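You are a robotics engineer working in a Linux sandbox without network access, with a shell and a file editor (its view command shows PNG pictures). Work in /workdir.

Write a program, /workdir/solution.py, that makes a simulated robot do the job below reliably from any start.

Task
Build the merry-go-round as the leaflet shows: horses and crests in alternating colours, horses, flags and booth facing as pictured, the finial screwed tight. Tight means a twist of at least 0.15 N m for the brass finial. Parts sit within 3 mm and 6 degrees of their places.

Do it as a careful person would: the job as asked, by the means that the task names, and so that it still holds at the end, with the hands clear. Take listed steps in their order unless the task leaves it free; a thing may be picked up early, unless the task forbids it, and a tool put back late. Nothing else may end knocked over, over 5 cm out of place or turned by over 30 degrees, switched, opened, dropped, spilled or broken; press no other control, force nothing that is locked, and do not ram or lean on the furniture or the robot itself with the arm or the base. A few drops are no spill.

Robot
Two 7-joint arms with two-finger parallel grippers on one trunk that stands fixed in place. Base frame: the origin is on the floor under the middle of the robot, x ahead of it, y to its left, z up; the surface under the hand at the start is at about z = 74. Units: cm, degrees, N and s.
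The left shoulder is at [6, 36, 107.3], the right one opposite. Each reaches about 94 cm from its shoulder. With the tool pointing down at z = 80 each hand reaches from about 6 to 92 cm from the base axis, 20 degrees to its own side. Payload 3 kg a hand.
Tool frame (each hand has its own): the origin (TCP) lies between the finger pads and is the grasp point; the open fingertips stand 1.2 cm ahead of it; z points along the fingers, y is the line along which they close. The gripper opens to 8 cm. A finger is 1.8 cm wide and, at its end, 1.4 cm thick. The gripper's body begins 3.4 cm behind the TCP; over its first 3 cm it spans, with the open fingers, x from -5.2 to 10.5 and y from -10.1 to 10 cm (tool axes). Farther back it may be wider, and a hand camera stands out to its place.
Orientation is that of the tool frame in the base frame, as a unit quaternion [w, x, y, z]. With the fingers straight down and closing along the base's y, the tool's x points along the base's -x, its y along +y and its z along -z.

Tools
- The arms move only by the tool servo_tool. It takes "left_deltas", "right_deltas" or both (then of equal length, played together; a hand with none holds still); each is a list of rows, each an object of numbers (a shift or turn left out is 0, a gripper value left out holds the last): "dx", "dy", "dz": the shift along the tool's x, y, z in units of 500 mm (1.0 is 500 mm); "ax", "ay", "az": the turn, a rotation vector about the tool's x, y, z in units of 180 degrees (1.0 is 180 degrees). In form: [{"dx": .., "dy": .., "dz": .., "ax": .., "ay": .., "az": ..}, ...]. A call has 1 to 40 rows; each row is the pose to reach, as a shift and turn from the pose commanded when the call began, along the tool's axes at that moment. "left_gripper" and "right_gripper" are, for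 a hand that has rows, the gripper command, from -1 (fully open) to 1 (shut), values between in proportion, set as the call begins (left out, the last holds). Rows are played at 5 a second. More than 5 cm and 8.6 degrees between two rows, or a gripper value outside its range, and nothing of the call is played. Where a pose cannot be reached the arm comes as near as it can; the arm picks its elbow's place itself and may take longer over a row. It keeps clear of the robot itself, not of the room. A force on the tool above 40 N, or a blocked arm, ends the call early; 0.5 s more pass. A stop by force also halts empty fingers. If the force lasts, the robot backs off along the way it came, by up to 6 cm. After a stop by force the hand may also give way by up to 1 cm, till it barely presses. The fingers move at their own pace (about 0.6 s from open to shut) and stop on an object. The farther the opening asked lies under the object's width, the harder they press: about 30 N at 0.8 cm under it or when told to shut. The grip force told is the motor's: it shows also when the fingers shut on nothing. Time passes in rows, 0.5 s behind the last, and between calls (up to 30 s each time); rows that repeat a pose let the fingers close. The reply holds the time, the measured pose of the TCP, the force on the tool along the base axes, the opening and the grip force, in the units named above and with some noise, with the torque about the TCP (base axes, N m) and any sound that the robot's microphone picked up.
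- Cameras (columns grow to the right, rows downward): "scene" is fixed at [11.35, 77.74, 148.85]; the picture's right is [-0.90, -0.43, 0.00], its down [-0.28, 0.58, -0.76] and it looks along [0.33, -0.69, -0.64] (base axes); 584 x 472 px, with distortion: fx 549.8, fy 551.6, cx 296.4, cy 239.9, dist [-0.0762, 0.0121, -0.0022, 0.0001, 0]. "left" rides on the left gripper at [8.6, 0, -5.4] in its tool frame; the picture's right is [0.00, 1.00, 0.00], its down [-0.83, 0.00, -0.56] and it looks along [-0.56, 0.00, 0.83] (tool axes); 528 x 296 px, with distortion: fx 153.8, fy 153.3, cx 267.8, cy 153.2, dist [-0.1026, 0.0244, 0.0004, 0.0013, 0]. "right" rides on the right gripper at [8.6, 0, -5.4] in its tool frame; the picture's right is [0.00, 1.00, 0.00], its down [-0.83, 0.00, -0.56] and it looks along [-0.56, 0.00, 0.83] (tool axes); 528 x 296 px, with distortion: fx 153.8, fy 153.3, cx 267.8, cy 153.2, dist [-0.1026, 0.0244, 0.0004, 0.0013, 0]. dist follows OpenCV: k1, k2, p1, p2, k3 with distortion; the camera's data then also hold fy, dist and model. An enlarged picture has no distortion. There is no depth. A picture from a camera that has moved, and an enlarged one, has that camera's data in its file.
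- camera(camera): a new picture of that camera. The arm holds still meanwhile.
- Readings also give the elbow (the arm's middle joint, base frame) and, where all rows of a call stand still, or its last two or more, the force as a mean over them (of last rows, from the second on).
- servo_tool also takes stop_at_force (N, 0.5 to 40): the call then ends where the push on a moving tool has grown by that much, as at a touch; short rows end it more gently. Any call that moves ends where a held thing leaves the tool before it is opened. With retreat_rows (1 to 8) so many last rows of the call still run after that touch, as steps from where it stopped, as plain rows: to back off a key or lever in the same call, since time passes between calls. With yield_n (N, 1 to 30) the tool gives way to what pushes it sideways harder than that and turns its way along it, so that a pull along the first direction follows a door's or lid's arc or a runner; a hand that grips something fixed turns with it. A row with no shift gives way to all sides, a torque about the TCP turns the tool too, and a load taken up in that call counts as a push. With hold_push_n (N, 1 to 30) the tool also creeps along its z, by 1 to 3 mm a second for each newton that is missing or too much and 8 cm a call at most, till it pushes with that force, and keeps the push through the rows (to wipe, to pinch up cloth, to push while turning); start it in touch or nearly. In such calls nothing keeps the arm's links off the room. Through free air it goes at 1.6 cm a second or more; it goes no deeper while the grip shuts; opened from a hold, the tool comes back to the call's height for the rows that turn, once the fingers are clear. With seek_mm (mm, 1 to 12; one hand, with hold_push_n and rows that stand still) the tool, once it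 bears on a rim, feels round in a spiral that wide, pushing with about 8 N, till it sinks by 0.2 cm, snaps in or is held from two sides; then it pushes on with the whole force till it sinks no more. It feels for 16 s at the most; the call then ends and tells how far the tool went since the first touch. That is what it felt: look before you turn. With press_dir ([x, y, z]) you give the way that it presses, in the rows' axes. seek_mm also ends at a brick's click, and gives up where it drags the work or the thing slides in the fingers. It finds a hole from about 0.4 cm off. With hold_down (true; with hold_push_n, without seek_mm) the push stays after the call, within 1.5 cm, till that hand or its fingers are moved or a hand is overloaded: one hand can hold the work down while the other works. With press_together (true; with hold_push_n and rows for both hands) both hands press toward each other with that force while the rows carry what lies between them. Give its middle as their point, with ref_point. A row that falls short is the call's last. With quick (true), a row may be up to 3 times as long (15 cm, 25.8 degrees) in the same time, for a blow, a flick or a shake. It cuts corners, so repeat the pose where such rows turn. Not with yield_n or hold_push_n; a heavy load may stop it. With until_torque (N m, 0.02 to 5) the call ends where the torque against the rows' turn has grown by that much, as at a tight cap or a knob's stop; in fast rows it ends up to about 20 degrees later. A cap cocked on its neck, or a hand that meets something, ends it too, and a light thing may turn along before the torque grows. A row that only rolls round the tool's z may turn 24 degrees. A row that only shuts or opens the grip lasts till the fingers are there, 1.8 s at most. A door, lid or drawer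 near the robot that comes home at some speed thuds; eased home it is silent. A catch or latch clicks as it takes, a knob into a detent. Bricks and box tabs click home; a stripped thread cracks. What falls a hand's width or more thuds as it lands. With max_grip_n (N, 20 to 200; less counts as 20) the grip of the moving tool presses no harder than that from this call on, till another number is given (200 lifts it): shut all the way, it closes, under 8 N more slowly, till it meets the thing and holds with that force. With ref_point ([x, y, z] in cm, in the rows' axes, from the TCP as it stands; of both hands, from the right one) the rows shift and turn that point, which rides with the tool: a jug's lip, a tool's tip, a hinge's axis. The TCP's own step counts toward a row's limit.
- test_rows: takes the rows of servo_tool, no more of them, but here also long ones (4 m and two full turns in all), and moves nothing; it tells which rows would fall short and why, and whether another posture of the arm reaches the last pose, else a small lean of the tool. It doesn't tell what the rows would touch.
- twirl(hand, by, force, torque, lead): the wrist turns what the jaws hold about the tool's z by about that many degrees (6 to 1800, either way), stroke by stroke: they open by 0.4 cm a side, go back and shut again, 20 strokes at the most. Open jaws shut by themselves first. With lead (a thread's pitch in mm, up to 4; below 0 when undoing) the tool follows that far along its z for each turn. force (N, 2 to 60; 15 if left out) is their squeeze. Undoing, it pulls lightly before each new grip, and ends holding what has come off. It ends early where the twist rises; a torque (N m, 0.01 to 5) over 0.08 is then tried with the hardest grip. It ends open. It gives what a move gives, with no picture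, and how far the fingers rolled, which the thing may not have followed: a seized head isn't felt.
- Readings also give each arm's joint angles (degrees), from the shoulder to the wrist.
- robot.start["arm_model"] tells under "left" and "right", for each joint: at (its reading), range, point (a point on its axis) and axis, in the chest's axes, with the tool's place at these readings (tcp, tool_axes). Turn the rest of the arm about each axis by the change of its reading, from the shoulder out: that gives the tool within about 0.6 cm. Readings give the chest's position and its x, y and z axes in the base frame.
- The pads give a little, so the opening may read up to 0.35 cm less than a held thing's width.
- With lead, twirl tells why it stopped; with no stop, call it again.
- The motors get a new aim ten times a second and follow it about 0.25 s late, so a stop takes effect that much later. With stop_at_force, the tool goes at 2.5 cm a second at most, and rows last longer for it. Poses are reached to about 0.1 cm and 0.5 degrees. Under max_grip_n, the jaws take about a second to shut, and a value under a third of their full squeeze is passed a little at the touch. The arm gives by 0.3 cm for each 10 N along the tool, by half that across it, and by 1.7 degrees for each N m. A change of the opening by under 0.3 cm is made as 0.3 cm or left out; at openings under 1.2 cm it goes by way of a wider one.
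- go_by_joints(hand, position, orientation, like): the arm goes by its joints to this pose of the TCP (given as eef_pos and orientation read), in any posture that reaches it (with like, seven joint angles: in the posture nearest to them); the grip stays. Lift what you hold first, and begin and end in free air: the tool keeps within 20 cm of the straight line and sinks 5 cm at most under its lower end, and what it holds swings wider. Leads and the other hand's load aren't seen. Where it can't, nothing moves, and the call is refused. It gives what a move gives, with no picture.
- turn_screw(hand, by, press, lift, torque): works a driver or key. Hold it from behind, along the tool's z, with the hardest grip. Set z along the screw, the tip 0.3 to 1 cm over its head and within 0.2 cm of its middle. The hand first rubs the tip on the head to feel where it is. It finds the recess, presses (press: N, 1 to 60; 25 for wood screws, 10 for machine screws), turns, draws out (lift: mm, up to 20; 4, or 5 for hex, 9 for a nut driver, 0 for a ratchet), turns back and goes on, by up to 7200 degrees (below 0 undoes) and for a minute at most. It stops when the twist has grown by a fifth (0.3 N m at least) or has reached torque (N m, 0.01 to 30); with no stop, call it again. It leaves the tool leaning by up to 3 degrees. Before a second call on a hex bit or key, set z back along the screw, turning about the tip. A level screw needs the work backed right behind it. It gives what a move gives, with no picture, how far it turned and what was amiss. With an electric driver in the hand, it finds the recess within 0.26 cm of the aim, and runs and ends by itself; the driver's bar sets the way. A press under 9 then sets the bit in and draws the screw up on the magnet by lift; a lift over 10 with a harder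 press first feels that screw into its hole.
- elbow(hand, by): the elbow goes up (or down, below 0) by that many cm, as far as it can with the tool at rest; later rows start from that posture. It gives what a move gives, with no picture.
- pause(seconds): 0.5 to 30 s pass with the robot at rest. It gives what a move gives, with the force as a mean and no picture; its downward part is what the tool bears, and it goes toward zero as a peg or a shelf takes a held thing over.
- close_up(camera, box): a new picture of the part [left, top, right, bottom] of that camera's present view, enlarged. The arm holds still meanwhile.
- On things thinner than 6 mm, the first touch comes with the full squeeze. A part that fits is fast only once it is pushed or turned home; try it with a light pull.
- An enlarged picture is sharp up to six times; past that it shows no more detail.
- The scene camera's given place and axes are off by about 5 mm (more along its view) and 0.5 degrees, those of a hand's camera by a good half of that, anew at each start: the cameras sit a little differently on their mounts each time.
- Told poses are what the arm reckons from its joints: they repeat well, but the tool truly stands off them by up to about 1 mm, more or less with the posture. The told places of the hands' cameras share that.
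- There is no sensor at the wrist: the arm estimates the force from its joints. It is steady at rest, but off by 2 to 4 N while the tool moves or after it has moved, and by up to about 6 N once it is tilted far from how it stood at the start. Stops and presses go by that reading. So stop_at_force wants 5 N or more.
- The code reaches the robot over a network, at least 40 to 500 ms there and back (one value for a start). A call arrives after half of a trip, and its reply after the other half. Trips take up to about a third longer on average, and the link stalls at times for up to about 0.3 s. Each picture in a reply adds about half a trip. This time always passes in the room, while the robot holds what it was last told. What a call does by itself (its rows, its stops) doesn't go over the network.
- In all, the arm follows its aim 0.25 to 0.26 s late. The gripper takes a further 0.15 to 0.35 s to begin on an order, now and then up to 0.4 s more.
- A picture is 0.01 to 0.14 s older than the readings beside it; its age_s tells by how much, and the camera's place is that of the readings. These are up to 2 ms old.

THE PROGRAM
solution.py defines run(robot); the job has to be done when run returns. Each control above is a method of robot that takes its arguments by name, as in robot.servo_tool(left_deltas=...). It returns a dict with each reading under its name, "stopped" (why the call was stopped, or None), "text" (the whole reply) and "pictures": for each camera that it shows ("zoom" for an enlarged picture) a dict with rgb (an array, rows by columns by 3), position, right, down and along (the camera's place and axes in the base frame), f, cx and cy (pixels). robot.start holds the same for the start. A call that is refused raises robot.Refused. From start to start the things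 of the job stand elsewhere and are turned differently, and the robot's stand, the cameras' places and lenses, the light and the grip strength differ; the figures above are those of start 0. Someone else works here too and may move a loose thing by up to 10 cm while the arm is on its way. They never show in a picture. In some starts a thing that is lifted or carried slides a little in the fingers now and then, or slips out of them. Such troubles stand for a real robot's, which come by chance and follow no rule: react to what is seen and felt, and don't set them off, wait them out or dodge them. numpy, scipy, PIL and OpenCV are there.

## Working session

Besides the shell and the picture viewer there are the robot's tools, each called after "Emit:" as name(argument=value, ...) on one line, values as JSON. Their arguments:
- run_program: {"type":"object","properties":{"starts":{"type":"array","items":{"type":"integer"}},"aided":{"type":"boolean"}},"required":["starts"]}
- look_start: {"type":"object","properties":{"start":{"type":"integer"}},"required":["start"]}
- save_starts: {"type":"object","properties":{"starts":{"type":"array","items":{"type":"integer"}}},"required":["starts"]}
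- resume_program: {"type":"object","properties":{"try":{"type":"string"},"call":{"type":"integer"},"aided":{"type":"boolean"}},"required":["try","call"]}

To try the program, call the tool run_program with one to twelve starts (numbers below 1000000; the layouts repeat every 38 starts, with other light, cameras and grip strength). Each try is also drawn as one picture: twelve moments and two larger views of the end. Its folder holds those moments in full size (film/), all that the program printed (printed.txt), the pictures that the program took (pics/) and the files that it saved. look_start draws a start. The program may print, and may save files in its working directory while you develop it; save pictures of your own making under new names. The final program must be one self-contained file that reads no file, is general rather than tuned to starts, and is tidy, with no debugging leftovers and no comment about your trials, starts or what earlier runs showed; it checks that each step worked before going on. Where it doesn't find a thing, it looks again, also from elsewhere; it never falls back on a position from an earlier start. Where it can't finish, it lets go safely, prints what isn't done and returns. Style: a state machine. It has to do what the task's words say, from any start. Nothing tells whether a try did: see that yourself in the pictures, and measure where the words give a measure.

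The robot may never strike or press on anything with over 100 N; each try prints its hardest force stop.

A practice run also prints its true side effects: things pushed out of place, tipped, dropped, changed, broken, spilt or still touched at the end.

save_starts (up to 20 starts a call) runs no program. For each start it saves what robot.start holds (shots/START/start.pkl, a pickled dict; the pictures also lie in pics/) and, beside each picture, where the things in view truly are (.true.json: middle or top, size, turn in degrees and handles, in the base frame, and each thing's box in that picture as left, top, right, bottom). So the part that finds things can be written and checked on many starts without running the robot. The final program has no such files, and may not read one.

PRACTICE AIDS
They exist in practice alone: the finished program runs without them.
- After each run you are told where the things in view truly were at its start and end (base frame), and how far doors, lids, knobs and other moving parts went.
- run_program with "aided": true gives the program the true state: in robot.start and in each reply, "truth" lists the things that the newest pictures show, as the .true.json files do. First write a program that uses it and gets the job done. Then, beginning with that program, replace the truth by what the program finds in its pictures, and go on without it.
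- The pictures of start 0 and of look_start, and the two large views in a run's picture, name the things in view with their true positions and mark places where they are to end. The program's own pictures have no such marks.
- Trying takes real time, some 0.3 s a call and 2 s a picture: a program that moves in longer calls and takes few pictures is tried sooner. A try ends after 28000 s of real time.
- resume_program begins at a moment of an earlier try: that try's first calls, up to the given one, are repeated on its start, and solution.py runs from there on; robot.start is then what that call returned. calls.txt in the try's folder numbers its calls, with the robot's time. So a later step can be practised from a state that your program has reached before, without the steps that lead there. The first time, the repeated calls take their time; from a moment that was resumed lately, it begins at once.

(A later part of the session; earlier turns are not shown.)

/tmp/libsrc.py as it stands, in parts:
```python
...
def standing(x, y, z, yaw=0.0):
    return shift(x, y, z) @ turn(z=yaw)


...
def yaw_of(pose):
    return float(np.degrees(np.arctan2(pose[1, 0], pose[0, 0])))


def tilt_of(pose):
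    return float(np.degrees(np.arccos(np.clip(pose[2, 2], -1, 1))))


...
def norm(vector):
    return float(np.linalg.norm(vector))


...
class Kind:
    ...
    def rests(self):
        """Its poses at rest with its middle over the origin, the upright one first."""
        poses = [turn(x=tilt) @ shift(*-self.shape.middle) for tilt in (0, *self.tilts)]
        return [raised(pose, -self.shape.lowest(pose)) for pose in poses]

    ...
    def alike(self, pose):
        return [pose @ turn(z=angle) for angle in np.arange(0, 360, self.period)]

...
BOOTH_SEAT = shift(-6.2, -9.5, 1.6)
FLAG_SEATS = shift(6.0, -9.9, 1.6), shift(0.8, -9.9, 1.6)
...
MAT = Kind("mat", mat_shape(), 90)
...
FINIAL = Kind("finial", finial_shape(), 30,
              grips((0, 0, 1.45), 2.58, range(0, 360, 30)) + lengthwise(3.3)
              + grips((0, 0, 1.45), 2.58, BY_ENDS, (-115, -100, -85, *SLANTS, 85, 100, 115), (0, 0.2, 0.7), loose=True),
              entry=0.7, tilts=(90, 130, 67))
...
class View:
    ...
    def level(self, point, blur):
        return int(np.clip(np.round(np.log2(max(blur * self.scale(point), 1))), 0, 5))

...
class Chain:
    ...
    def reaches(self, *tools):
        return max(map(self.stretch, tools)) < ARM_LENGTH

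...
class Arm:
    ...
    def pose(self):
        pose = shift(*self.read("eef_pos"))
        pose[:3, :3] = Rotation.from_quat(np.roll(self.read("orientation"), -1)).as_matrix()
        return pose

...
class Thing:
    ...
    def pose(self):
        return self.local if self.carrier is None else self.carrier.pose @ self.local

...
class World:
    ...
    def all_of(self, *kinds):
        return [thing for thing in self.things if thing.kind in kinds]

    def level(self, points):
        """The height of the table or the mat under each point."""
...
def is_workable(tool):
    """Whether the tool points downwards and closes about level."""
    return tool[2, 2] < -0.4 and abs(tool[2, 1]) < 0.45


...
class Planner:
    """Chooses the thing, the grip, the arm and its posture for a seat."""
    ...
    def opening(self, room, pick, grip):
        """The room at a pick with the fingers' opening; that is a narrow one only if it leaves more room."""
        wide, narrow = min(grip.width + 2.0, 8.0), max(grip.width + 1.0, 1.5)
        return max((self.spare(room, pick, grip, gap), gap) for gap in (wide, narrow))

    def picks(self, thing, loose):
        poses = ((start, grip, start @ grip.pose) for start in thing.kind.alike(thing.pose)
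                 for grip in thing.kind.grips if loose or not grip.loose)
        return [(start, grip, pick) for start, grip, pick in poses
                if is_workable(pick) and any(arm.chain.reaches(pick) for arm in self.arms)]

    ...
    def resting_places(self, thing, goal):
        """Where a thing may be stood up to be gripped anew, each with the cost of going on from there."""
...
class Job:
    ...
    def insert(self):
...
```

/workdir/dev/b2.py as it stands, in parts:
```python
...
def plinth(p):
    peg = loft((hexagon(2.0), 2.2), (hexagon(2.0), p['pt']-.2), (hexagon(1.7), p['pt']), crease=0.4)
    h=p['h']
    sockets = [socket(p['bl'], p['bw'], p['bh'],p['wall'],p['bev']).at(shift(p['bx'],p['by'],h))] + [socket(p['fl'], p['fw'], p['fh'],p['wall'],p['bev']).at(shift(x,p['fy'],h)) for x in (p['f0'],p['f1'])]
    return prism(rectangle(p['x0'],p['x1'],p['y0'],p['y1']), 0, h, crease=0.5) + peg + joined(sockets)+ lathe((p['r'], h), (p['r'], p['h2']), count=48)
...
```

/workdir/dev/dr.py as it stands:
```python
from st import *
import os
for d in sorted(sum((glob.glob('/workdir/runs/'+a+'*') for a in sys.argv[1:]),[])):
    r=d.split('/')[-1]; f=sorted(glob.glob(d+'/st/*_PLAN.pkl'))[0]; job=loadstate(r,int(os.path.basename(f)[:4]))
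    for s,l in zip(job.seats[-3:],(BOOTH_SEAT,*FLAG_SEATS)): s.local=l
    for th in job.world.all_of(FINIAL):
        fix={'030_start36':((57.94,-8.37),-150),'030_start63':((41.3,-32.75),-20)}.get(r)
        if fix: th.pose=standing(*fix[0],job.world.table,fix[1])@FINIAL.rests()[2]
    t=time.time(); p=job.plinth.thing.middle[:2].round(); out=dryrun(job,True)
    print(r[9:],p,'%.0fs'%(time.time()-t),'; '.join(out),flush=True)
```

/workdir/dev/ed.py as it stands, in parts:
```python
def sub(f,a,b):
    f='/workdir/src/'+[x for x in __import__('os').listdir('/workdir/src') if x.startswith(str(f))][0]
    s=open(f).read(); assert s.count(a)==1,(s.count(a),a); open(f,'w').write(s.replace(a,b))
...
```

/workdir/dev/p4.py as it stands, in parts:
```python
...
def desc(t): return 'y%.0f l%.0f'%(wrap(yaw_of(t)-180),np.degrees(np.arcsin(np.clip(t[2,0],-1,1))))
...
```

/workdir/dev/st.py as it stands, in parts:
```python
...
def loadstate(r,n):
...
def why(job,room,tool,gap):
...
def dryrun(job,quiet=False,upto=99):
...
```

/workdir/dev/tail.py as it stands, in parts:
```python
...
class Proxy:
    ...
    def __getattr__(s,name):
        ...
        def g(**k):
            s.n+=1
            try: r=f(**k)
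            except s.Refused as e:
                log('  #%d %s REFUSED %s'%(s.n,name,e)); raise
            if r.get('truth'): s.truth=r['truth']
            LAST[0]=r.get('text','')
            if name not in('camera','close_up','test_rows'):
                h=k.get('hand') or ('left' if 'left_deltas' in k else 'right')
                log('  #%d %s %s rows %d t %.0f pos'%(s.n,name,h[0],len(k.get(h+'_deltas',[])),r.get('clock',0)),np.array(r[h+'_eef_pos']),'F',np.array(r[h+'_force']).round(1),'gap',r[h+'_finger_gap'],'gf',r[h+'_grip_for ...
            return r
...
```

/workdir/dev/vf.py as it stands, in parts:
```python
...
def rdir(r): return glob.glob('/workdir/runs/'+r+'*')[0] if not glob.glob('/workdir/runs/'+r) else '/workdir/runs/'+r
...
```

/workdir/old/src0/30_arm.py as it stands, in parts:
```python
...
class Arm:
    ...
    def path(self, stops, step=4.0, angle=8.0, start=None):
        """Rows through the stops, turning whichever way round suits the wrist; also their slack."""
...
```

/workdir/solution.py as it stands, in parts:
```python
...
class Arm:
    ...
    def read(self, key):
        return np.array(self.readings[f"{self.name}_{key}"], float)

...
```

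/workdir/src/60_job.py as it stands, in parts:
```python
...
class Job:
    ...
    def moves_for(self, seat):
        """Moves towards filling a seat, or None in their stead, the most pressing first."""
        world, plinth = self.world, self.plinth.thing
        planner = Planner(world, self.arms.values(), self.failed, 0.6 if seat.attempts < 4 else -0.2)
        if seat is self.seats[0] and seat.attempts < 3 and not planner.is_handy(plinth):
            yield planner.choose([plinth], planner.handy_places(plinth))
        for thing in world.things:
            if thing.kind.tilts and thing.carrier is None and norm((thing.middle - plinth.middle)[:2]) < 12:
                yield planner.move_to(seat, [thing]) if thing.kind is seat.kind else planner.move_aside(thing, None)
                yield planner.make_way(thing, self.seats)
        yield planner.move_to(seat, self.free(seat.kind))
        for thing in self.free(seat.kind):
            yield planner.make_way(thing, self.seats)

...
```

```bash
cd /workdir; cat src/30_arm.py; cat dev/p4.py | head -30; cat dev/an.sh dev/ed.py
```

```text
# ---------------------------------------------------------------- arms

SIDE = {"left": 1, "right": -1}
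MOUNT = shift(8.6, 0, -5.5) @ turn(y=-34.2) @ turn(z=90)
ARM_LENGTH = 71.8
EMPTY_GAP = 0.12
ROW_UNITS = np.array([50.0, 50.0, 50.0, 180.0, 180.0, 180.0])


def finger_boxes(gap):
    """Rounded boxes in the tool's frame, as (pose, half sizes, radius)."""
    pieces = ((0.9, 0.0, 1.42, -0.8, 1.29, 0.45), (1.05, 0.65, 2.15, -2.0, -0.5, 0.2),
              (1.05, 0.5, 2.75, -3.6, -1.8, 0.2))
    return [(shift(0, side * (gap + y0 + y1) / 2, (z0 + z1) / 2), (x, (y1 - y0) / 2, (z1 - z0) / 2), radius)
            for side in (1, -1) for x, y0, y1, z0, z1, radius in pieces]


PALM = [(shift(z=-5.5), (2.3, 10.2, 2.1), 0.5), (shift(z=-8.25), (3.1, 10.2, 2.25), 0.5),
        (shift(-4.0, 0, -6.05), (1.35, 1.75, 1.95), 0.1)]
BRACKETS = [(shift(9.2, 0, -6.55) @ turn(y=-34.2), (1.15, 1.15, 2.15), 0.1),
            (shift(5.4, 0, -8.3) @ turn(y=-21), (3.0, 0.9, 0.9), 0.1),
            (shift(z=-17), (4.6, 4.6, 7.2), 2.0), (shift(0, 4.5, -13.5), (3.0, 4.5, 2.5), 1.0)]


def box_shape(boxes):
    return joined(prism(centred(2 * x, 2 * y), -z, z).at(pose) for pose, (x, y, z), _ in boxes)


@lru_cache
def hand_triangles(gap):
    return box_shape(finger_boxes(gap) + PALM).triangles


def pad_shape(gap):
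    """The finger pads, whose edges show where the camera sits on the hand."""
    arc = ring(0.5, 12)[:4] + (0.4, 0.79)
    pad = prism(np.array(mirrored([(0.9, -0.44), *arc])), -gap / 2 - 0.925, -gap / 2 - 0.012, crease=0)
    seam = line([(0.45, gap / 2 + 0.925), (-0.79, gap / 2 + 0.925)], 0.9, closed=False)
    pad = pad.at(turn(x=90)) + seam.at(turn(y=90))
    shanks = box_shape([box for box in finger_boxes(gap) if box[0][2, 3] < 0])
    return pad + pad.at(np.diag([1.0, -1.0, 1.0, 1.0])) + Shape(shanks.triangles)


def between(start, end, step, angle, long_way=False):
    """Poses from one to another, easing in and out, no farther apart than a step and an angle."""
    qz, qw = Rotation.from_matrix(end[:3, :3] @ start[:3, :3].T).as_quat()[2:]
    yaw = wrap(np.degrees(2 * np.arctan2(qz, qw)))
    lean = untwist(turn(z=-yaw) @ end @ inv(start))[3:]
    if long_way:
        yaw -= np.copysign(360, yaw)
    travel = end[:3, 3] - start[:3, 3]
    count = int(np.ceil(max(norm(travel) / step, (abs(yaw) + norm(lean)) / angle, 1)))
    speeds = np.r_[0.4, np.ones(count - 1), 0.6] if count > 1 else np.ones(1)
    poses = []
    for share in np.cumsum(speeds) / speeds.sum():
        pose = turn(z=share * yaw) @ turn(*(share * lean)) @ start
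        pose[:3, 3] = start[:3, 3] + share * travel
        poses.append(pose)
    return poses


class Chain:
    """An arm's joints, to tell beforehand where it can go."""

    def __init__(self, model, chest):
        self.at, self.range = np.array(model["at"]), np.array(model["range"])
        self.points, self.axes = np.array(model["point"]), unit(np.array(model["axis"]))
        self.rest = shift(*model["tcp"])
        self.rest[:3, :3] = Rotation.from_matrix(np.array(model["tool_axes"]).T).as_matrix()
        self.chest = chest
        tool, points, _ = self.forward(self.at)
        self.shoulder, self.wrist = points[1], carry(inv(tool), points[4])

    def forward(self, joints):
        """The tool's pose, and a point on each joint's axis with that axis."""
        frame, points, axes = self.chest, [], []
        for point, axis, angle in zip(self.points, self.axes, joints - self.at):
            points.append(carry(frame, point))
            axes.append(frame[:3, :3] @ axis)
            step = turn(*(axis * angle))
            step[:3, 3] = point - step[:3, :3] @ point
            frame = frame @ step
        return frame @ self.rest, np.array(points), np.array(axes)

    def stretch(self, tool):
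        """How far the wrist stands from the shoulder, at the least, for a pose of the tool."""
        x, y, z = carry(inv(tool), self.shoulder)
        return float(np.hypot(np.hypot(x, y) - norm(self.wrist[:2]), z - self.wrist[2]))

    def reaches(self, *tools):
        return max(map(self.stretch, tools)) < ARM_LENGTH

    def follow(self, pose, joints):
        """The joint angles for a pose that the least motion leads to, or None."""
        low, high = self.range.T
        for _ in range(12):
            tool, points, axes = self.forward(joints)
            error = np.r_[(pose[:3, 3] - tool[:3, 3]) / 30, np.radians(untwist(pose @ inv(tool))[3:])]
            if norm(error) < 0.005:
                return joints
            jacobian = np.c_[np.cross(axes, tool[:3, 3] - points) / 30, axes].T
            for _ in range(2):
                change = np.degrees(jacobian.T @ np.linalg.solve(jacobian @ jacobian.T + 1e-3 * np.eye(6), error))
                jacobian[:, ((joints <= low) & (change < 0)) | ((joints >= high) & (change > 0))] = 0
            joints = np.clip(joints + np.clip(change, -15, 15), low, high)
        return None

    def strain(self, joints):
        """Grows from zero as joints near their limits or the arm stretches out."""
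        slack = np.minimum(joints - self.range[:, 0], self.range[:, 1] - joints)
        slack[3] = min(2 * slack[3], (joints[3] - 30) / 2)
        return float((np.maximum(1 - slack / 20, 0) ** 2).sum())

    def trace(self, poses, joints):
        """The joint angles at each pose of a path, or None if the arm cannot follow it."""
        postures = []
        for pose in poses:
            joints = self.follow(pose, joints)
            if joints is None:
                return None
            postures.append(joints)
        return postures


class Dropped(Exception):
    """A part has left the fingers."""


class Arm:
    """One arm with its gripper and camera."""

    def __init__(self, robot, name, readings):
        self.robot, self.name, self.readings = robot, name, readings
        chest = shift(*readings["chest position"])
        chest[:3, :3] = np.array(readings["chest axes"]).T
        self.chain = Chain(robot.start["arm_model"][name], chest)
        self.lens = robot.start["pictures"][name]
        self.mount, self.cast = MOUNT, (0.0, 0.0)
        self.aim, self.load = self.pose, None

    def read(self, key):
        return np.array(self.readings[f"{self.name}_{key}"], float)

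    @property
    def pose(self):
        pose = shift(*self.read("eef_pos"))
        pose[:3, :3] = Rotation.from_quat(np.roll(self.read("orientation"), -1)).as_matrix()
        return pose

    @property
    def joints(self):
        return self.read("joint angles")

    @property
    def gap(self):
        return float(self.read("finger_gap"))

    def call(self, control, **arguments):
        reply = getattr(self.robot, control)(**arguments)
        self.readings.update(reply)
        if self.load and self.gap < EMPTY_GAP:
            self.aim = self.pose
            raise Dropped
        return reply

    def take(self, thing, local):
        self.load, thing.carrier, thing.local = thing, self, local

    def let_go(self, gap):
        if self.load:
            self.load.pass_to(None)
        self.load = None
        self.set_gap(gap)

    def act(self, control, **arguments):
        """Calls a control that moves the arm in its own way."""
        reply = self.call(control, hand=self.name, **arguments)
        self.aim = self.pose
        return reply

    def rows(self, poses):
        """Poses as the argument of a call. Its rows count from the last aim, and may turn past a half turn."""
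        steps = [np.zeros(6)]
        for pose in poses:
            step = untwist(inv(self.aim) @ pose)
            steps.append(min(step, step - np.r_[0, 0, 0, 360 * unit(step[3:])], key=lambda s: norm(s - steps[-1])))
        keys = "dx", "dy", "dz", "ax", "ay", "az"
        return {f"{self.name}_deltas": [dict(zip(keys, (step / ROW_UNITS).tolist())) for step in steps[1:]]}

    def can_follow(self, poses):
        with suppress(self.robot.Refused):
            return "every row is in reach" in self.robot.test_rows(**self.rows(poses[::-1 - len(poses) // 40][::-1]))
        return False

    def play(self, poses, gap=None, **options):
        """Goes through poses; tells why it stopped early, if it did."""
        while poses:
            count = next((i for i, pose in enumerate(poses) if i == 40 or apart(self.aim, pose)[1] > 165), len(poses))
            options.update(self.rows(poses[:count]))
            if gap is not None:
                options[f"{self.name}_gripper"] = float(np.clip(1 - gap / 4, -1, 1))
            stopped = self.call("servo_tool", **options)["stopped"]
            aim, poses = poses[count - 1], poses[count - 1:] if count < len(poses) else []
            self.aim = aim if not stopped and near(aim, self.pose, 0.12, 0.6) else self.pose
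            if stopped or not near(aim, self.pose, 0.8, 4):
                return stopped or "fell short"
        return None

    def move(self, *stops, step=2.0, angle=6.0, **options):
        """Goes straight from stop to stop and comes to rest."""
        poses = [self.aim]
        for stop in stops:
            poses += between(poses[-1], stop, step, angle)
        return self.play(poses[1:] + poses[-1:], **options)

    def set_gap(self, gap, **options):
        return self.play([self.aim] * 3, gap=gap, **options)

    def view_of(self, picture):
        """The camera's axes are told more finely than the tool's."""
        tool = self.pose
        axes = np.c_[picture["right"], picture["down"], picture["along"]]
        tool[:3, :3] = Rotation.from_matrix(axes @ MOUNT[:3, :3].T).as_matrix()
        return View(picture, tool, self.mount, self.gap, self.cast)

    def look(self):
        return self.view_of(self.call("camera", camera=self.name)["pictures"][self.name])

    def look_closely(self, points, margin=1.15):
        """An enlarged picture that holds these points of the base frame."""
        wide = View(self.lens, self.pose, self.mount, self.gap)
        pixels = np.clip(wide.project(np.reshape(points, (-1, 3))), 0, wide.size)
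        low, high = pixels.min(0), pixels.max(0)
        half = wide.size / 2 * np.clip(margin * ((high - low) / wide.size).max(), 1 / 6, 0.8)
        middle = np.clip((low + high) / 2, half, wide.size - half)
        box = np.round(np.r_[middle - half, middle + half]).astype(int).tolist()
        return self.view_of(self.call("close_up", camera=self.name, box=box)["pictures"]["zoom"])
from st import *
import os
def upto(r,kindname,skip=0):
    d=rdir(r); f=sorted(glob.glob(d+'/st/*_PLAN.pkl'))[0]; job=loadstate(r,int(os.path.basename(f)[:4])); W=job.world
    for s,l in zip(job.seats[-2:],FLAG_SEATS): s.local=l
    pl=job.plinth.thing
    if abs(wrap(yaw_of(pl.pose)+90))>15: pl.pose=standing(*pl.middle[:2],W.table,-90)@shift(*-PLINTH.shape.middle*(1,1,0))
    for a in job.arms.values(): a.aim=rest_pose(a); a.readings[a.name+'_joint angles']=rest_postures(a)[0]
    for seat in job.seats:
        if kindname in seat.kind.name:
            if skip==0: return job,seat
            skip-=1
        th=sorted([x for x in W.all_of(seat.kind) if x.carrier is None],key=lambda t:t.middle[0])
        x=th[0] if th else W.add(seat.kind,seat.pose); x.pose=seat.pose; x.pass_to(seat.base.thing); seat.thing=x
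def desc(t): return 'y%.0f l%.0f'%(wrap(yaw_of(t)-180),np.degrees(np.arcsin(np.clip(t[2,0],-1,1))))
if __name__=='__main__':
    job,seat=upto('026_start46','booth'); P=Planner(job.world,job.arms.values(),[]); th=job.free(seat.kind)[0]
    print(th.pose[:3,2],[(t.kind.name,(t.middle-th.middle).round(1)) for t in job.world.things if norm(t.middle-th.middle)<10])
    for g in BOOTH.grips:
        p=th.pose@g.pose
        if is_workable(p): print(desc(p),g.width,'%.2f'%P.spare(P.room_without(),p,g.width+2),why(job,None,p,g.width+2)[-1:],end=' | ')
    a=job.arms['right']; T,pts,ax=a.chain.forward(a.joints); print('\n',pts,carry(inv(T),pts[4:]))
    for j4 in (6,20,30,50,150,160,165,170,174):
        j=a.joints.copy(); j[3]=j4; T,pts,ax=a.chain.forward(j); print(j4,'%.1f'%norm(pts[5]-pts[1]),end='; ')
    for sk in (0,1,2):
        job,seat=upto('026_start54','teal',sk); P=Planner(job.world,job.arms.values(),[])
        print('\n',sk,[(desc(m.pick),desc(m.place),m.thing.middle[0].round(),round(t,1),[round(P.strain(m,a.chain,Path([rest_pose(a)],[p])),1) for a in job.arms.values() for p in P.postures(a)[:1]]) for m,t in P.options(job.free(seat.kind),[(seat,0)])])
#!/bin/bash
# anomalies only: an.sh RUN [width] [lines]
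python /workdir/dev/sl.py $1 | grep -v ':$' | sed -E 's/( <cant>){2,}/ <cant>+/g; s/ <INS #[0-9]+ STOP[^>]*>//g; s/(white|brown|blue|teal|upper) //g' | grep -v ':$' | grep -v 'horse.*no route' | cut -c1-${2:-230} | head -${3:-40}
def sub(f,a,b):
    f='/workdir/src/'+[x for x in __import__('os').listdir('/workdir/src') if x.startswith(str(f))][0]
    s=open(f).read(); assert s.count(a)==1,(s.count(a),a); open(f,'w').write(s.replace(a,b))
def between_(f,a,b,new):
    f='/workdir/src/'+[x for x in __import__('os').listdir('/workdir/src') if x.startswith(str(f))][0]
    s=open(f).read(); i=s.index(a); j=s.index(b,i+1); open(f,'w').write(s[:i]+new+s[j:])
```

```bash
cd /workdir/dev; cat > r1.py <<'E'
from st import *
from p4 import desc
import os
def explain(job,th,margin=0.6):
    P=Planner(job.world,job.arms.values(),[],margin)
    print(th.kind.name,th.middle,'yaw %.0f tilt %.0f'%(yaw_of(th.pose),tilt_of(th.pose)),'near',[(t.kind.name,(t.middle-th.middle).round().astype(int).tolist()) for t in job.world.things if t is not th and norm(t.middle-th.middle)<20 and (t.kind.grips or t.kind is MAT)][:6])
    rows={}
    for st in th.kind.alike(th.pose):
      for g in th.kind.grips:
        p=st@g.pose
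        if not is_workable(p): continue
        r=[a.name[0] for a in job.arms.values() if a.chain.reaches(p)]
        s,gap=P.opening(P.room_without(),p,g)
        k=(desc(p),g.width,round(p[2,1],1))
        if k not in rows or s>rows[k][0]: rows[k]=(round(s,2),k,''.join(r),why(job,None,p,gap)[-2:] if s<0.15 else '')
    for r in sorted(rows.values(),reverse=True)[:10]: print('  ',r)
def first(r):
    d=rdir(r); f=sorted(glob.glob(d+'/st/*_PLAN.pkl'))[0]; job=loadstate(r,int(os.path.basename(f)[:4]))
    for s,l in zip(job.seats[-3:],(BOOTH_SEAT,*FLAG_SEATS)): s.local=l
    for th in job.world.all_of(FINIAL):
        fix={'030_start36':((57.94,-8.37),-150),'030_start63':((41.3,-32.75),-20)}.get(r)
        if fix: th.pose=standing(*fix[0],job.world.table,fix[1])@FINIAL.rests()[2]
    return job
if __name__=='__main__':
    job=first(sys.argv[1]); dryrun(job,True,16); print('plinth',job.plinth.thing.middle,yaw_of(job.plinth.thing.pose)); explain(job,job.world.all_of(FINIAL)[0])
E
python r1.py 030_start36; python r1.py 030_start32;  python r1.py 030_start61
```

```text
plinth [67.29  3.59 76.85] -90.0
finial [57.94 -8.37 75.09] yaw -150 tilt 130 near [('plinth', [9, 12, 2]), ('platform', [11, 12, 2]), ('white horse', [14, 7, 6]), ('white horse', [6, 12, 6]), ('brown horse', [8, 7, 6]), ('brown horse', [8, 17, 6])]
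   (np.float64(-0.14), ('y133 l18', 2.58, np.float64(-0.4)), 'lr', [('finial', np.float64(-0.14)), ('clutter', np.float64(-0.14))])
   (np.float64(-0.14), ('y-47 l-18', 2.58, np.float64(0.4)), 'lr', [('finial', np.float64(-0.14)), ('clutter', np.float64(-0.14))])
   (np.float64(-0.26), ('y126 l31', 2.58, np.float64(-0.4)), 'lr', [('finial', np.float64(-0.26)), ('clutter', np.float64(-0.26))])
   (np.float64(-0.26), ('y-54 l-31', 2.58, np.float64(0.4)), 'lr', [('finial', np.float64(-0.26)), ('clutter', np.float64(-0.26))])
   (np.float64(-0.79), ('y120 l45', 2.58, np.float64(-0.0)), 'lr', [('finial', np.float64(0.2)), ('clutter', np.float64(0.2))])
   (np.float64(-1.03), ('y120 l30', 2.58, np.float64(-0.0)), 'lr', [('finial', np.float64(0.22)), ('clutter', np.float64(0.22))])
   (np.float64(-1.11), ('y-60 l-30', 2.58, np.float64(0.0)), 'lr', [('finial', np.float64(0.22)), ('clutter', np.float64(0.22))])
   (np.float64(-1.17), ('y117 l44', 2.58, np.float64(-0.4)), 'lr', [('finial', np.float64(-1.17)), ('clutter', np.float64(-1.17))])
   (np.float64(-1.33), ('y-60 l-45', 2.58, np.float64(0.0)), 'lr', [('finial', np.float64(-1.33)), ('clutter', np.float64(-1.33))])
   (np.float64(-1.34), ('y120 l65', 2.58, np.float64(-0.0)), 'lr', [('finial', np.float64(-1.34)), ('clutter', np.float64(-1.34))])
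plinth [ 52.91 -10.58  76.88] -90.0
finial [ 49.49 -44.01  75.98] yaw -151 tilt 88 near [('mat', [3, 4, -2]), ('flag', [-4, -6, 2]), ('flag', [-9, -6, 2]), ('booth', [-10, -1, 1])]
   (np.float64(0.83), ('y30 l10', 3.3, np.float64(0.0)), 'r', '')
   (np.float64(0.83), ('y-150 l-10', 3.3, np.float64(-0.0)), 'r', '')
   (np.float64(0.74), ('y30 l20', 3.3, np.float64(0.0)), 'r', '')
   (np.float64(0.74), ('y-150 l-20', 3.3, np.float64(-0.0)), 'r', '')
   (np.float64(0.66), ('y30 l30', 3.3, np.float64(0.0)), 'r', '')
   (np.float64(0.66), ('y-150 l-30', 3.3, np.float64(-0.0)), 'r', '')
   (np.float64(0.58), ('y31 l40', 3.3, np.float64(0.0)), 'r', '')
   (np.float64(0.53), ('y-151 l0', 3.3, np.float64(-0.0)), 'r', '')
   (np.float64(0.48), ('y32 l50', 3.3, np.float64(0.0)), 'r', '')
   (np.float64(0.39), ('y-151 l10', 3.3, np.float64(-0.0)), 'r', '')
plinth [57.05  7.32 76.91] -90.0
finial [ 59.39 -26.91  75.97] yaw -125 tilt 88 near [('mat', [-1, 4, -1]), ('flag', [-7, -7, 2]), ('flag', [-12, -7, 2]), ('booth', [-12, 0, 1])]
   (np.float64(0.86), ('y-125 l-0', 3.3, np.float64(-0.0)), 'r', '')
   (np.float64(0.84), ('y145 l-27', 2.58, np.float64(0.0)), 'r', '')
   (np.float64(0.84), ('y-35 l27', 2.58, np.float64(-0.0)), 'r', '')
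   (np.float64(0.78), ('y55 l10', 3.3, np.float64(0.0)), 'r', '')
   (np.float64(0.78), ('y-125 l10', 3.3, np.float64(-0.0)), 'r', '')
   (np.float64(0.78), ('y-125 l-10', 3.3, np.float64(-0.0)), 'r', '')
   (np.float64(0.7), ('y56 l20', 3.3, np.float64(0.0)), 'r', '')
   (np.float64(0.7), ('y-126 l20', 3.3, np.float64(-0.0)), 'r', '')
   (np.float64(0.7), ('y-124 l-20', 3.3, np.float64(-0.0)), 'r', '')
   (np.float64(0.62), ('y56 l30', 3.3, np.float64(0.0)), 'r', '')
```

```bash
cd /workdir/dev; grep -h "^APPROACH.*finial" ../runs/030_start32/log.txt ../runs/030_start61/log.txt ../runs/030_start31/log.txt| cut -c1-200; cat > /tmp/a.py <<'E'
import sys; sys.path.insert(0,'/workdir/dev')
from r1 import *
job=first('030_start32'); dryrun(job,True,16); th=job.world.all_of(FINIAL)[0]
P=Planner(job.world,job.arms.values(),[],0.6)
seat=job.seats[16]
R=P.resting_places(th,seat); print(len(R),sorted({tuple(s.pose[:2,3].round()) for s,c in R}))
for st,g,p in P.picks(th,True):
    if g.width<3 and (g.pose[2,2]<-0.4) and abs(p[2,1])<0.1: print(desc(p),'%.2f'%g.cost,np.round(P.opening(P.room_without(),p,g),2),why(job,None,p,3.6)[-2:])
E
python /tmp/a.py 2>&1 | sed 's/np.float64//g' | cut -c1-150 | head -40
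```

```text
APPROACH call 895 real 1217 finial right REST at [ 49.49 -44.01  75.98] yaws 30 59 leans 30 2 cost 0.48 None
APPROACH call 917 real 1267 finial right REST at [ 57.25 -48.36  76.07] yaws -30 -60 leans 25 55 cost 5.40 None
APPROACH call 944 real 1299 finial right seat at [ 60.93 -49.86  76.38] yaws -1 2 leans 1 0 cost 1.37 None
APPROACH call 527 real 859 finial right seat at [ 53.09 -30.04  76.26] yaws 89 -5 leans 0 0 cost 2.02 None
120 [((58.0), (-47.0)), ((61.0), (-47.0))]
y-61 l-23 1.62 [-0.66  4.58] [('finial', (0.27)), ('clutter', (0.27))]
y-61 l-23 2.02 [-0.66  4.58] [('finial', (0.45)), ('clutter', (0.45))]
y-61 l-23 3.02 [-0.54  4.58] [('booth', (-0.1)), ('finial', (0.51))]
y-61 l-28 1.50 [-0.85  4.58] [('finial', (0.25)), ('clutter', (0.25))]
y-61 l-28 1.90 [-0.75  4.58] [('finial', (0.43)), ('clutter', (0.43))]
y-61 l-28 2.90 [-0.41  4.58] [('booth', (-0.41)), ('finial', (0.51))]
y-61 l-33 1.38 [-1.04  4.58] [('finial', (0.21)), ('clutter', (0.21))]
y-61 l-33 1.77 [-0.99  4.58] [('finial', (0.38)), ('clutter', (0.38))]
y-61 l-33 2.77 [-0.54  4.58] [('booth', (-0.54)), ('finial', (0.51))]
y-61 l-38 1.25 [-1.27  4.58] [('finial', (-0.66)), ('clutter', (-0.66))]
y-61 l-38 1.65 [-1.13  4.58] [('finial', (-0.5)), ('clutter', (-0.5))]
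y-61 l-38 2.65 [-0.97  4.58] [('finial', (-0.11)), ('clutter', (-0.11))]
y-61 l-43 1.12 [-1.51  4.58] [('finial', (-1.51)), ('clutter', (-1.51))]
y-61 l-43 1.52 [-1.49  4.58] [('finial', (-1.37)), ('clutter', (-1.37))]
y-61 l-43 2.52 [-1.17  4.58] [('finial', (-1.0)), ('clutter', (-1.0))]
y-61 l-48 1.00 [-2.35  4.58] [('finial', (-2.35)), ('clutter', (-2.35))]
y-61 l-48 1.40 [-2.21  4.58] [('finial', (-2.21)), ('clutter', (-2.21))]
y-61 l-48 2.40 [-1.88  4.58] [('finial', (-1.88)), ('clutter', (-1.88))]
y-61 l-53 0.88 [-3.15  4.58] [('finial', (-3.15)), ('clutter', (-3.15))]
y-61 l-53 1.27 [-3.03  4.58] [('finial', (-3.03)), ('clutter', (-3.03))]
y-61 l-53 2.27 [-2.73  4.58] [('finial', (-2.73)), ('clutter', (-2.73))]
y-61 l-58 0.75 [-4.1   4.58] [('finial', (-4.1)), ('clutter', (-4.1))]
y-61 l-58 1.15 [-4.    4.58] [('finial', (-4.0)), ('clutter', (-4.0))]
y-61 l-58 2.15 [-3.73  4.58] [('finial', (-3.73)), ('clutter', (-3.73))]
y119 l63 0.62 [-1.87  4.58] [('finial', (-1.42)), ('clutter', (-1.42))]
y119 l63 1.02 [-1.85  4.58] [('finial', (-1.33)), ('clutter', (-1.33))]
y119 l63 2.02 [-1.56  4.58] [('finial', (-1.1)), ('clutter', (-1.1))]
y119 l58 0.75 [-1.87  4.58] [('finial', (-0.84)), ('clutter', (-0.84))]
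y119 l58 1.15 [-1.68  4.58] [('finial', (-0.74)), ('clutter', (-0.74))]
y119 l58 2.15 [-1.53  4.58] [('finial', (-0.48)), ('clutter', (-0.48))]
y119 l53 0.88 [-1.78  4.58] [('finial', (-0.25)), ('clutter', (-0.25))]
y119 l53 1.27 [-1.71  4.58] [('finial', (-0.13)), ('clutter', (-0.13))]
y119 l53 2.27 [-1.45  4.58] [('finial', (0.16)), ('clutter', (0.16))]
y119 l48 1.00 [-1.72  4.58] [('finial', (0.22)), ('clutter', (0.22))]
y119 l48 1.40 [-1.7   4.58] [('finial', (0.35)), ('clutter', (0.35))]
y119 l48 2.40 [-1.24  4.58] [('booth', (-1.24)), ('finial', (0.51))]
y119 l43 1.12 [-1.49  4.58] [('finial', (0.22)), ('clutter', (0.22))]
y119 l43 1.52 [-1.49  4.58] [('finial', (0.37)), ('clutter', (0.37))]
y119 l43 2.52 [-1.17  4.58] [('booth', (-1.17)), ('finial', (0.51))]
```

```bash
cd /workdir/dev; python - <<'E'
from ed import *
sub(60,'''            if thing.kind.tilts and thing.carrier is None and norm((thing.middle - plinth.middle)[:2]) < 12:
''','''            is_stray = world.level(thing.middle) == world.table and norm((thing.middle - plinth.middle)[:2]) < 20
            if is_stray and thing.kind.tilts and thing.carrier is None:
''')
sub(60,'''        """Moves towards filling a seat, or None in their stead, the most pressing first."""''','''        """Moves towards filling a seat, or None in their stead.

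        First the plinth is set straight, and strays are taken from its side before the carousel shuts them in.
        """''')
E
python dr.py 030_start36 030_start63 2>&1 | cut -c1-400; cat /workdir/start0/pics/000_scene.json | head -c 600; ls /workdir/shots | head -50 | tr '\n' ' '
```

```text
36 [71. 10.] 47s REST90 finial r y120>150 l30>10 c3.0 4s; REST0 teal crest r y0>0 l25>25 c4.6 1s; REST0 blue crest r y90>90 l0>0 c3.0 2s; REST0 finial r y150>0 l55>35 c4.8 2s; REST0 booth r y154>90 l47>40 c8.0 20s
63 [62.  8.] 19s REST90 finial r y70>-30 l30>10 c3.3 2s; REST10 finial r y-30>60 l30>50 c5.1 5s
{"position": [11.35, 77.74, 148.85], "right": [-0.9022, -0.4313, 0.0], "down": [-0.278, 0.5817, -0.7644], "along": [0.3297, -0.6897, -0.6447], "f": 549.8, "cx": 296.4, "cy": 239.9, "fy": 551.6, "dist": [-0.0762, 0.0121, -0.0022, 0.0001, 0], "model": "radial", "age_s": 0.098}0 1 10 11 12 13 14 15 16 17 18 19 2 20 21 22 23 24 25 26 27 28 29 3 30 31 32 33 34 35 36 37 4 5 6 7 8 9 
```

```bash
cd /workdir; python - <<'E'
s=open('dev/tail.py').read()
s=s.replace("""'gap',r[h+'_finger_gap'],""","""'Tz %.2f'%r[h+'_torque'][2],'gap',r[h+'_finger_gap'],""")
open('dev/tail.py','w').write(s)
E
cat dev/sl.py; echo "{'limit':4200}" > dev/cfg.txt; cat src/*.py dev/tail.py > solution.py; python -c "import solution"; rm -f log.txt; rm -rf dev/src_031; cp -r src dev/src_031; cd dev; timeout 500 python dr.py 027_start7 027_start8 2>&1 | cut -c1-300
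```

```text
"""short log: python dev/sl.py RUNGLOB [v]"""
import sys,re,glob
for d in sorted(glob.glob('/workdir/runs/'+sys.argv[1]+'*')):
    print('==',d.split('/')[-1]); out=''; state=''
    for l in open(d+'/log.txt'):
        l=l.rstrip(); w=l.split()
        if not w: continue
        if re.match(r'[A-Z_]+ call',l):
            state=w[0]
            if state=='APPROACH':
                if out: print(out)
                m=re.match(r'APPROACH call (\d+) real (\d+) (.*) (left|right) (seat|REST) at \[(.*)\] yaws (\S+) (\S+) leans (\S+) (\S+)',l)
                out='#%s %s %s%s y%s>%s'%(m[1],m[3],m[4][0],' REST' if m[5]=='REST' else '',m[7],m[8])+(' l%s>%s'%(m[9],m[10]) if max(float(m[9]),float(m[10]))>3 else '')+':'
            elif state not in('PLAN','GRASP','CARRY','ALIGN','INSERT','RELEASE','CHECK','SURVEY','CALIBRATE','LIFT','REGRIP','SCREW'): out+=' '+state
            continue
        if w[0]=='fit':
            m=re.search(r'fit (.*?) +v\[(.*?)\] s(\S+) e (\S+) p (\S+) n +(\d+)( BAD)? d (\[.*?\]|None)',l)
            dd=[float(x) for x in m[8].strip('[]').split()] if m[8]!='None' else [0]*6
            big=max(map(abs,dd[:3]))>0.2 or max(map(abs,dd[3:]))>2.5
            t=re.search(r'TRUE err \[(.*?)\] yaw (\S+)',l); off=t and (max(abs(float(x)) for x in t[1].split())>0.2 or abs(float(t[2]))>2)
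            if m[1]!='leaflet' and (float(m[4])<(0.5 if m[1] in ('plinth','canopy','finial','flag') or state=='INSPECT' else 0.62) or m[7] or (big and not (m[1]=='finial' and max(map(abs,dd[:5]))<3)) or off): out+=' [%s %s v%s e%s p%s%s%s%s]'%(state[:3],m[1].split()[-1],m[2].split(',')[-1].strip(),m[4],m[5],m[7] or '',' d'+re.sub(' +',' ',m[8]) if big else '',' TRUE '+re.sub(' +',' ',t[1])+' y'+t[2] if off else '')
        elif w[0]=='gather':
            a,b=w[-2].split('/')
            if a!=b or state=='SEARCH': out+=' {%s %s}'%(w[-3],w[-2])
        elif w[0][0]=='#':
            if 'STOP' in l: out+=' <%s %s STOP %s>'%(state[:3],w[0],l.split('STOP')[1][:int(sys.argv[2]) if len(sys.argv)>2 else 14].strip())
            elif 'REFUSED' in l: out+=' <'+l.strip()[:200]+'>'
            elif re.search('sound|thud|heard',l): out+=' <%s sound>'%w[0]
        elif w[0]=='ribs': out+=' r%s/%s'%(w[1],w[3])
        elif w[0]=='mount': out+=' m'+w[-3]
        elif w[0]=='CANT': out+=' <cant>'
        elif w[0]=='NO': out+=' <%s no route>'%state[:3]
        elif 'tilt' in l and l.startswith('       '):
            m=re.search(r'tilt (\d+)',l)
            if int(m[1])>3 or state=='SEARCH': out+=' (%s)'%re.sub(' +',' ',l.split('TRUE')[0].strip())
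        else: out+='\n'+l[:200]
    print(out)
76 [49. -8.] 23s unseen blue crest
78 [71.  4.] 54s platform l y43>0 l0>0 c5.4 33s; REST0 teal crest r y-1>-1 l25>25 c4.5 0s
79 [55.  2.] 23s REST0 teal crest r y3>3 l30>30 c4.3 1s; REST90 finial r y72>60 l2>0 c0.1 3s; REST10 finial r y-30>0 l30>50 c5.0 3s
81 [53.  2.] 50s REST10 finial r y-72>60 l48>30 c6.0 3s; REST0 booth r@59 y11>-30 l28>60 c9.9 28s
84 [ 68. -11.] 18s REST0 booth r y104>60 l48>40 c8.3 8s
85 [59.  5.] 11s 
86 [72. -5.] 35s REST0 finial r y38>60 l49>40 c4.9 2s; REST0 booth r@66 y-20>120 l33>55 c8.9 21s
```

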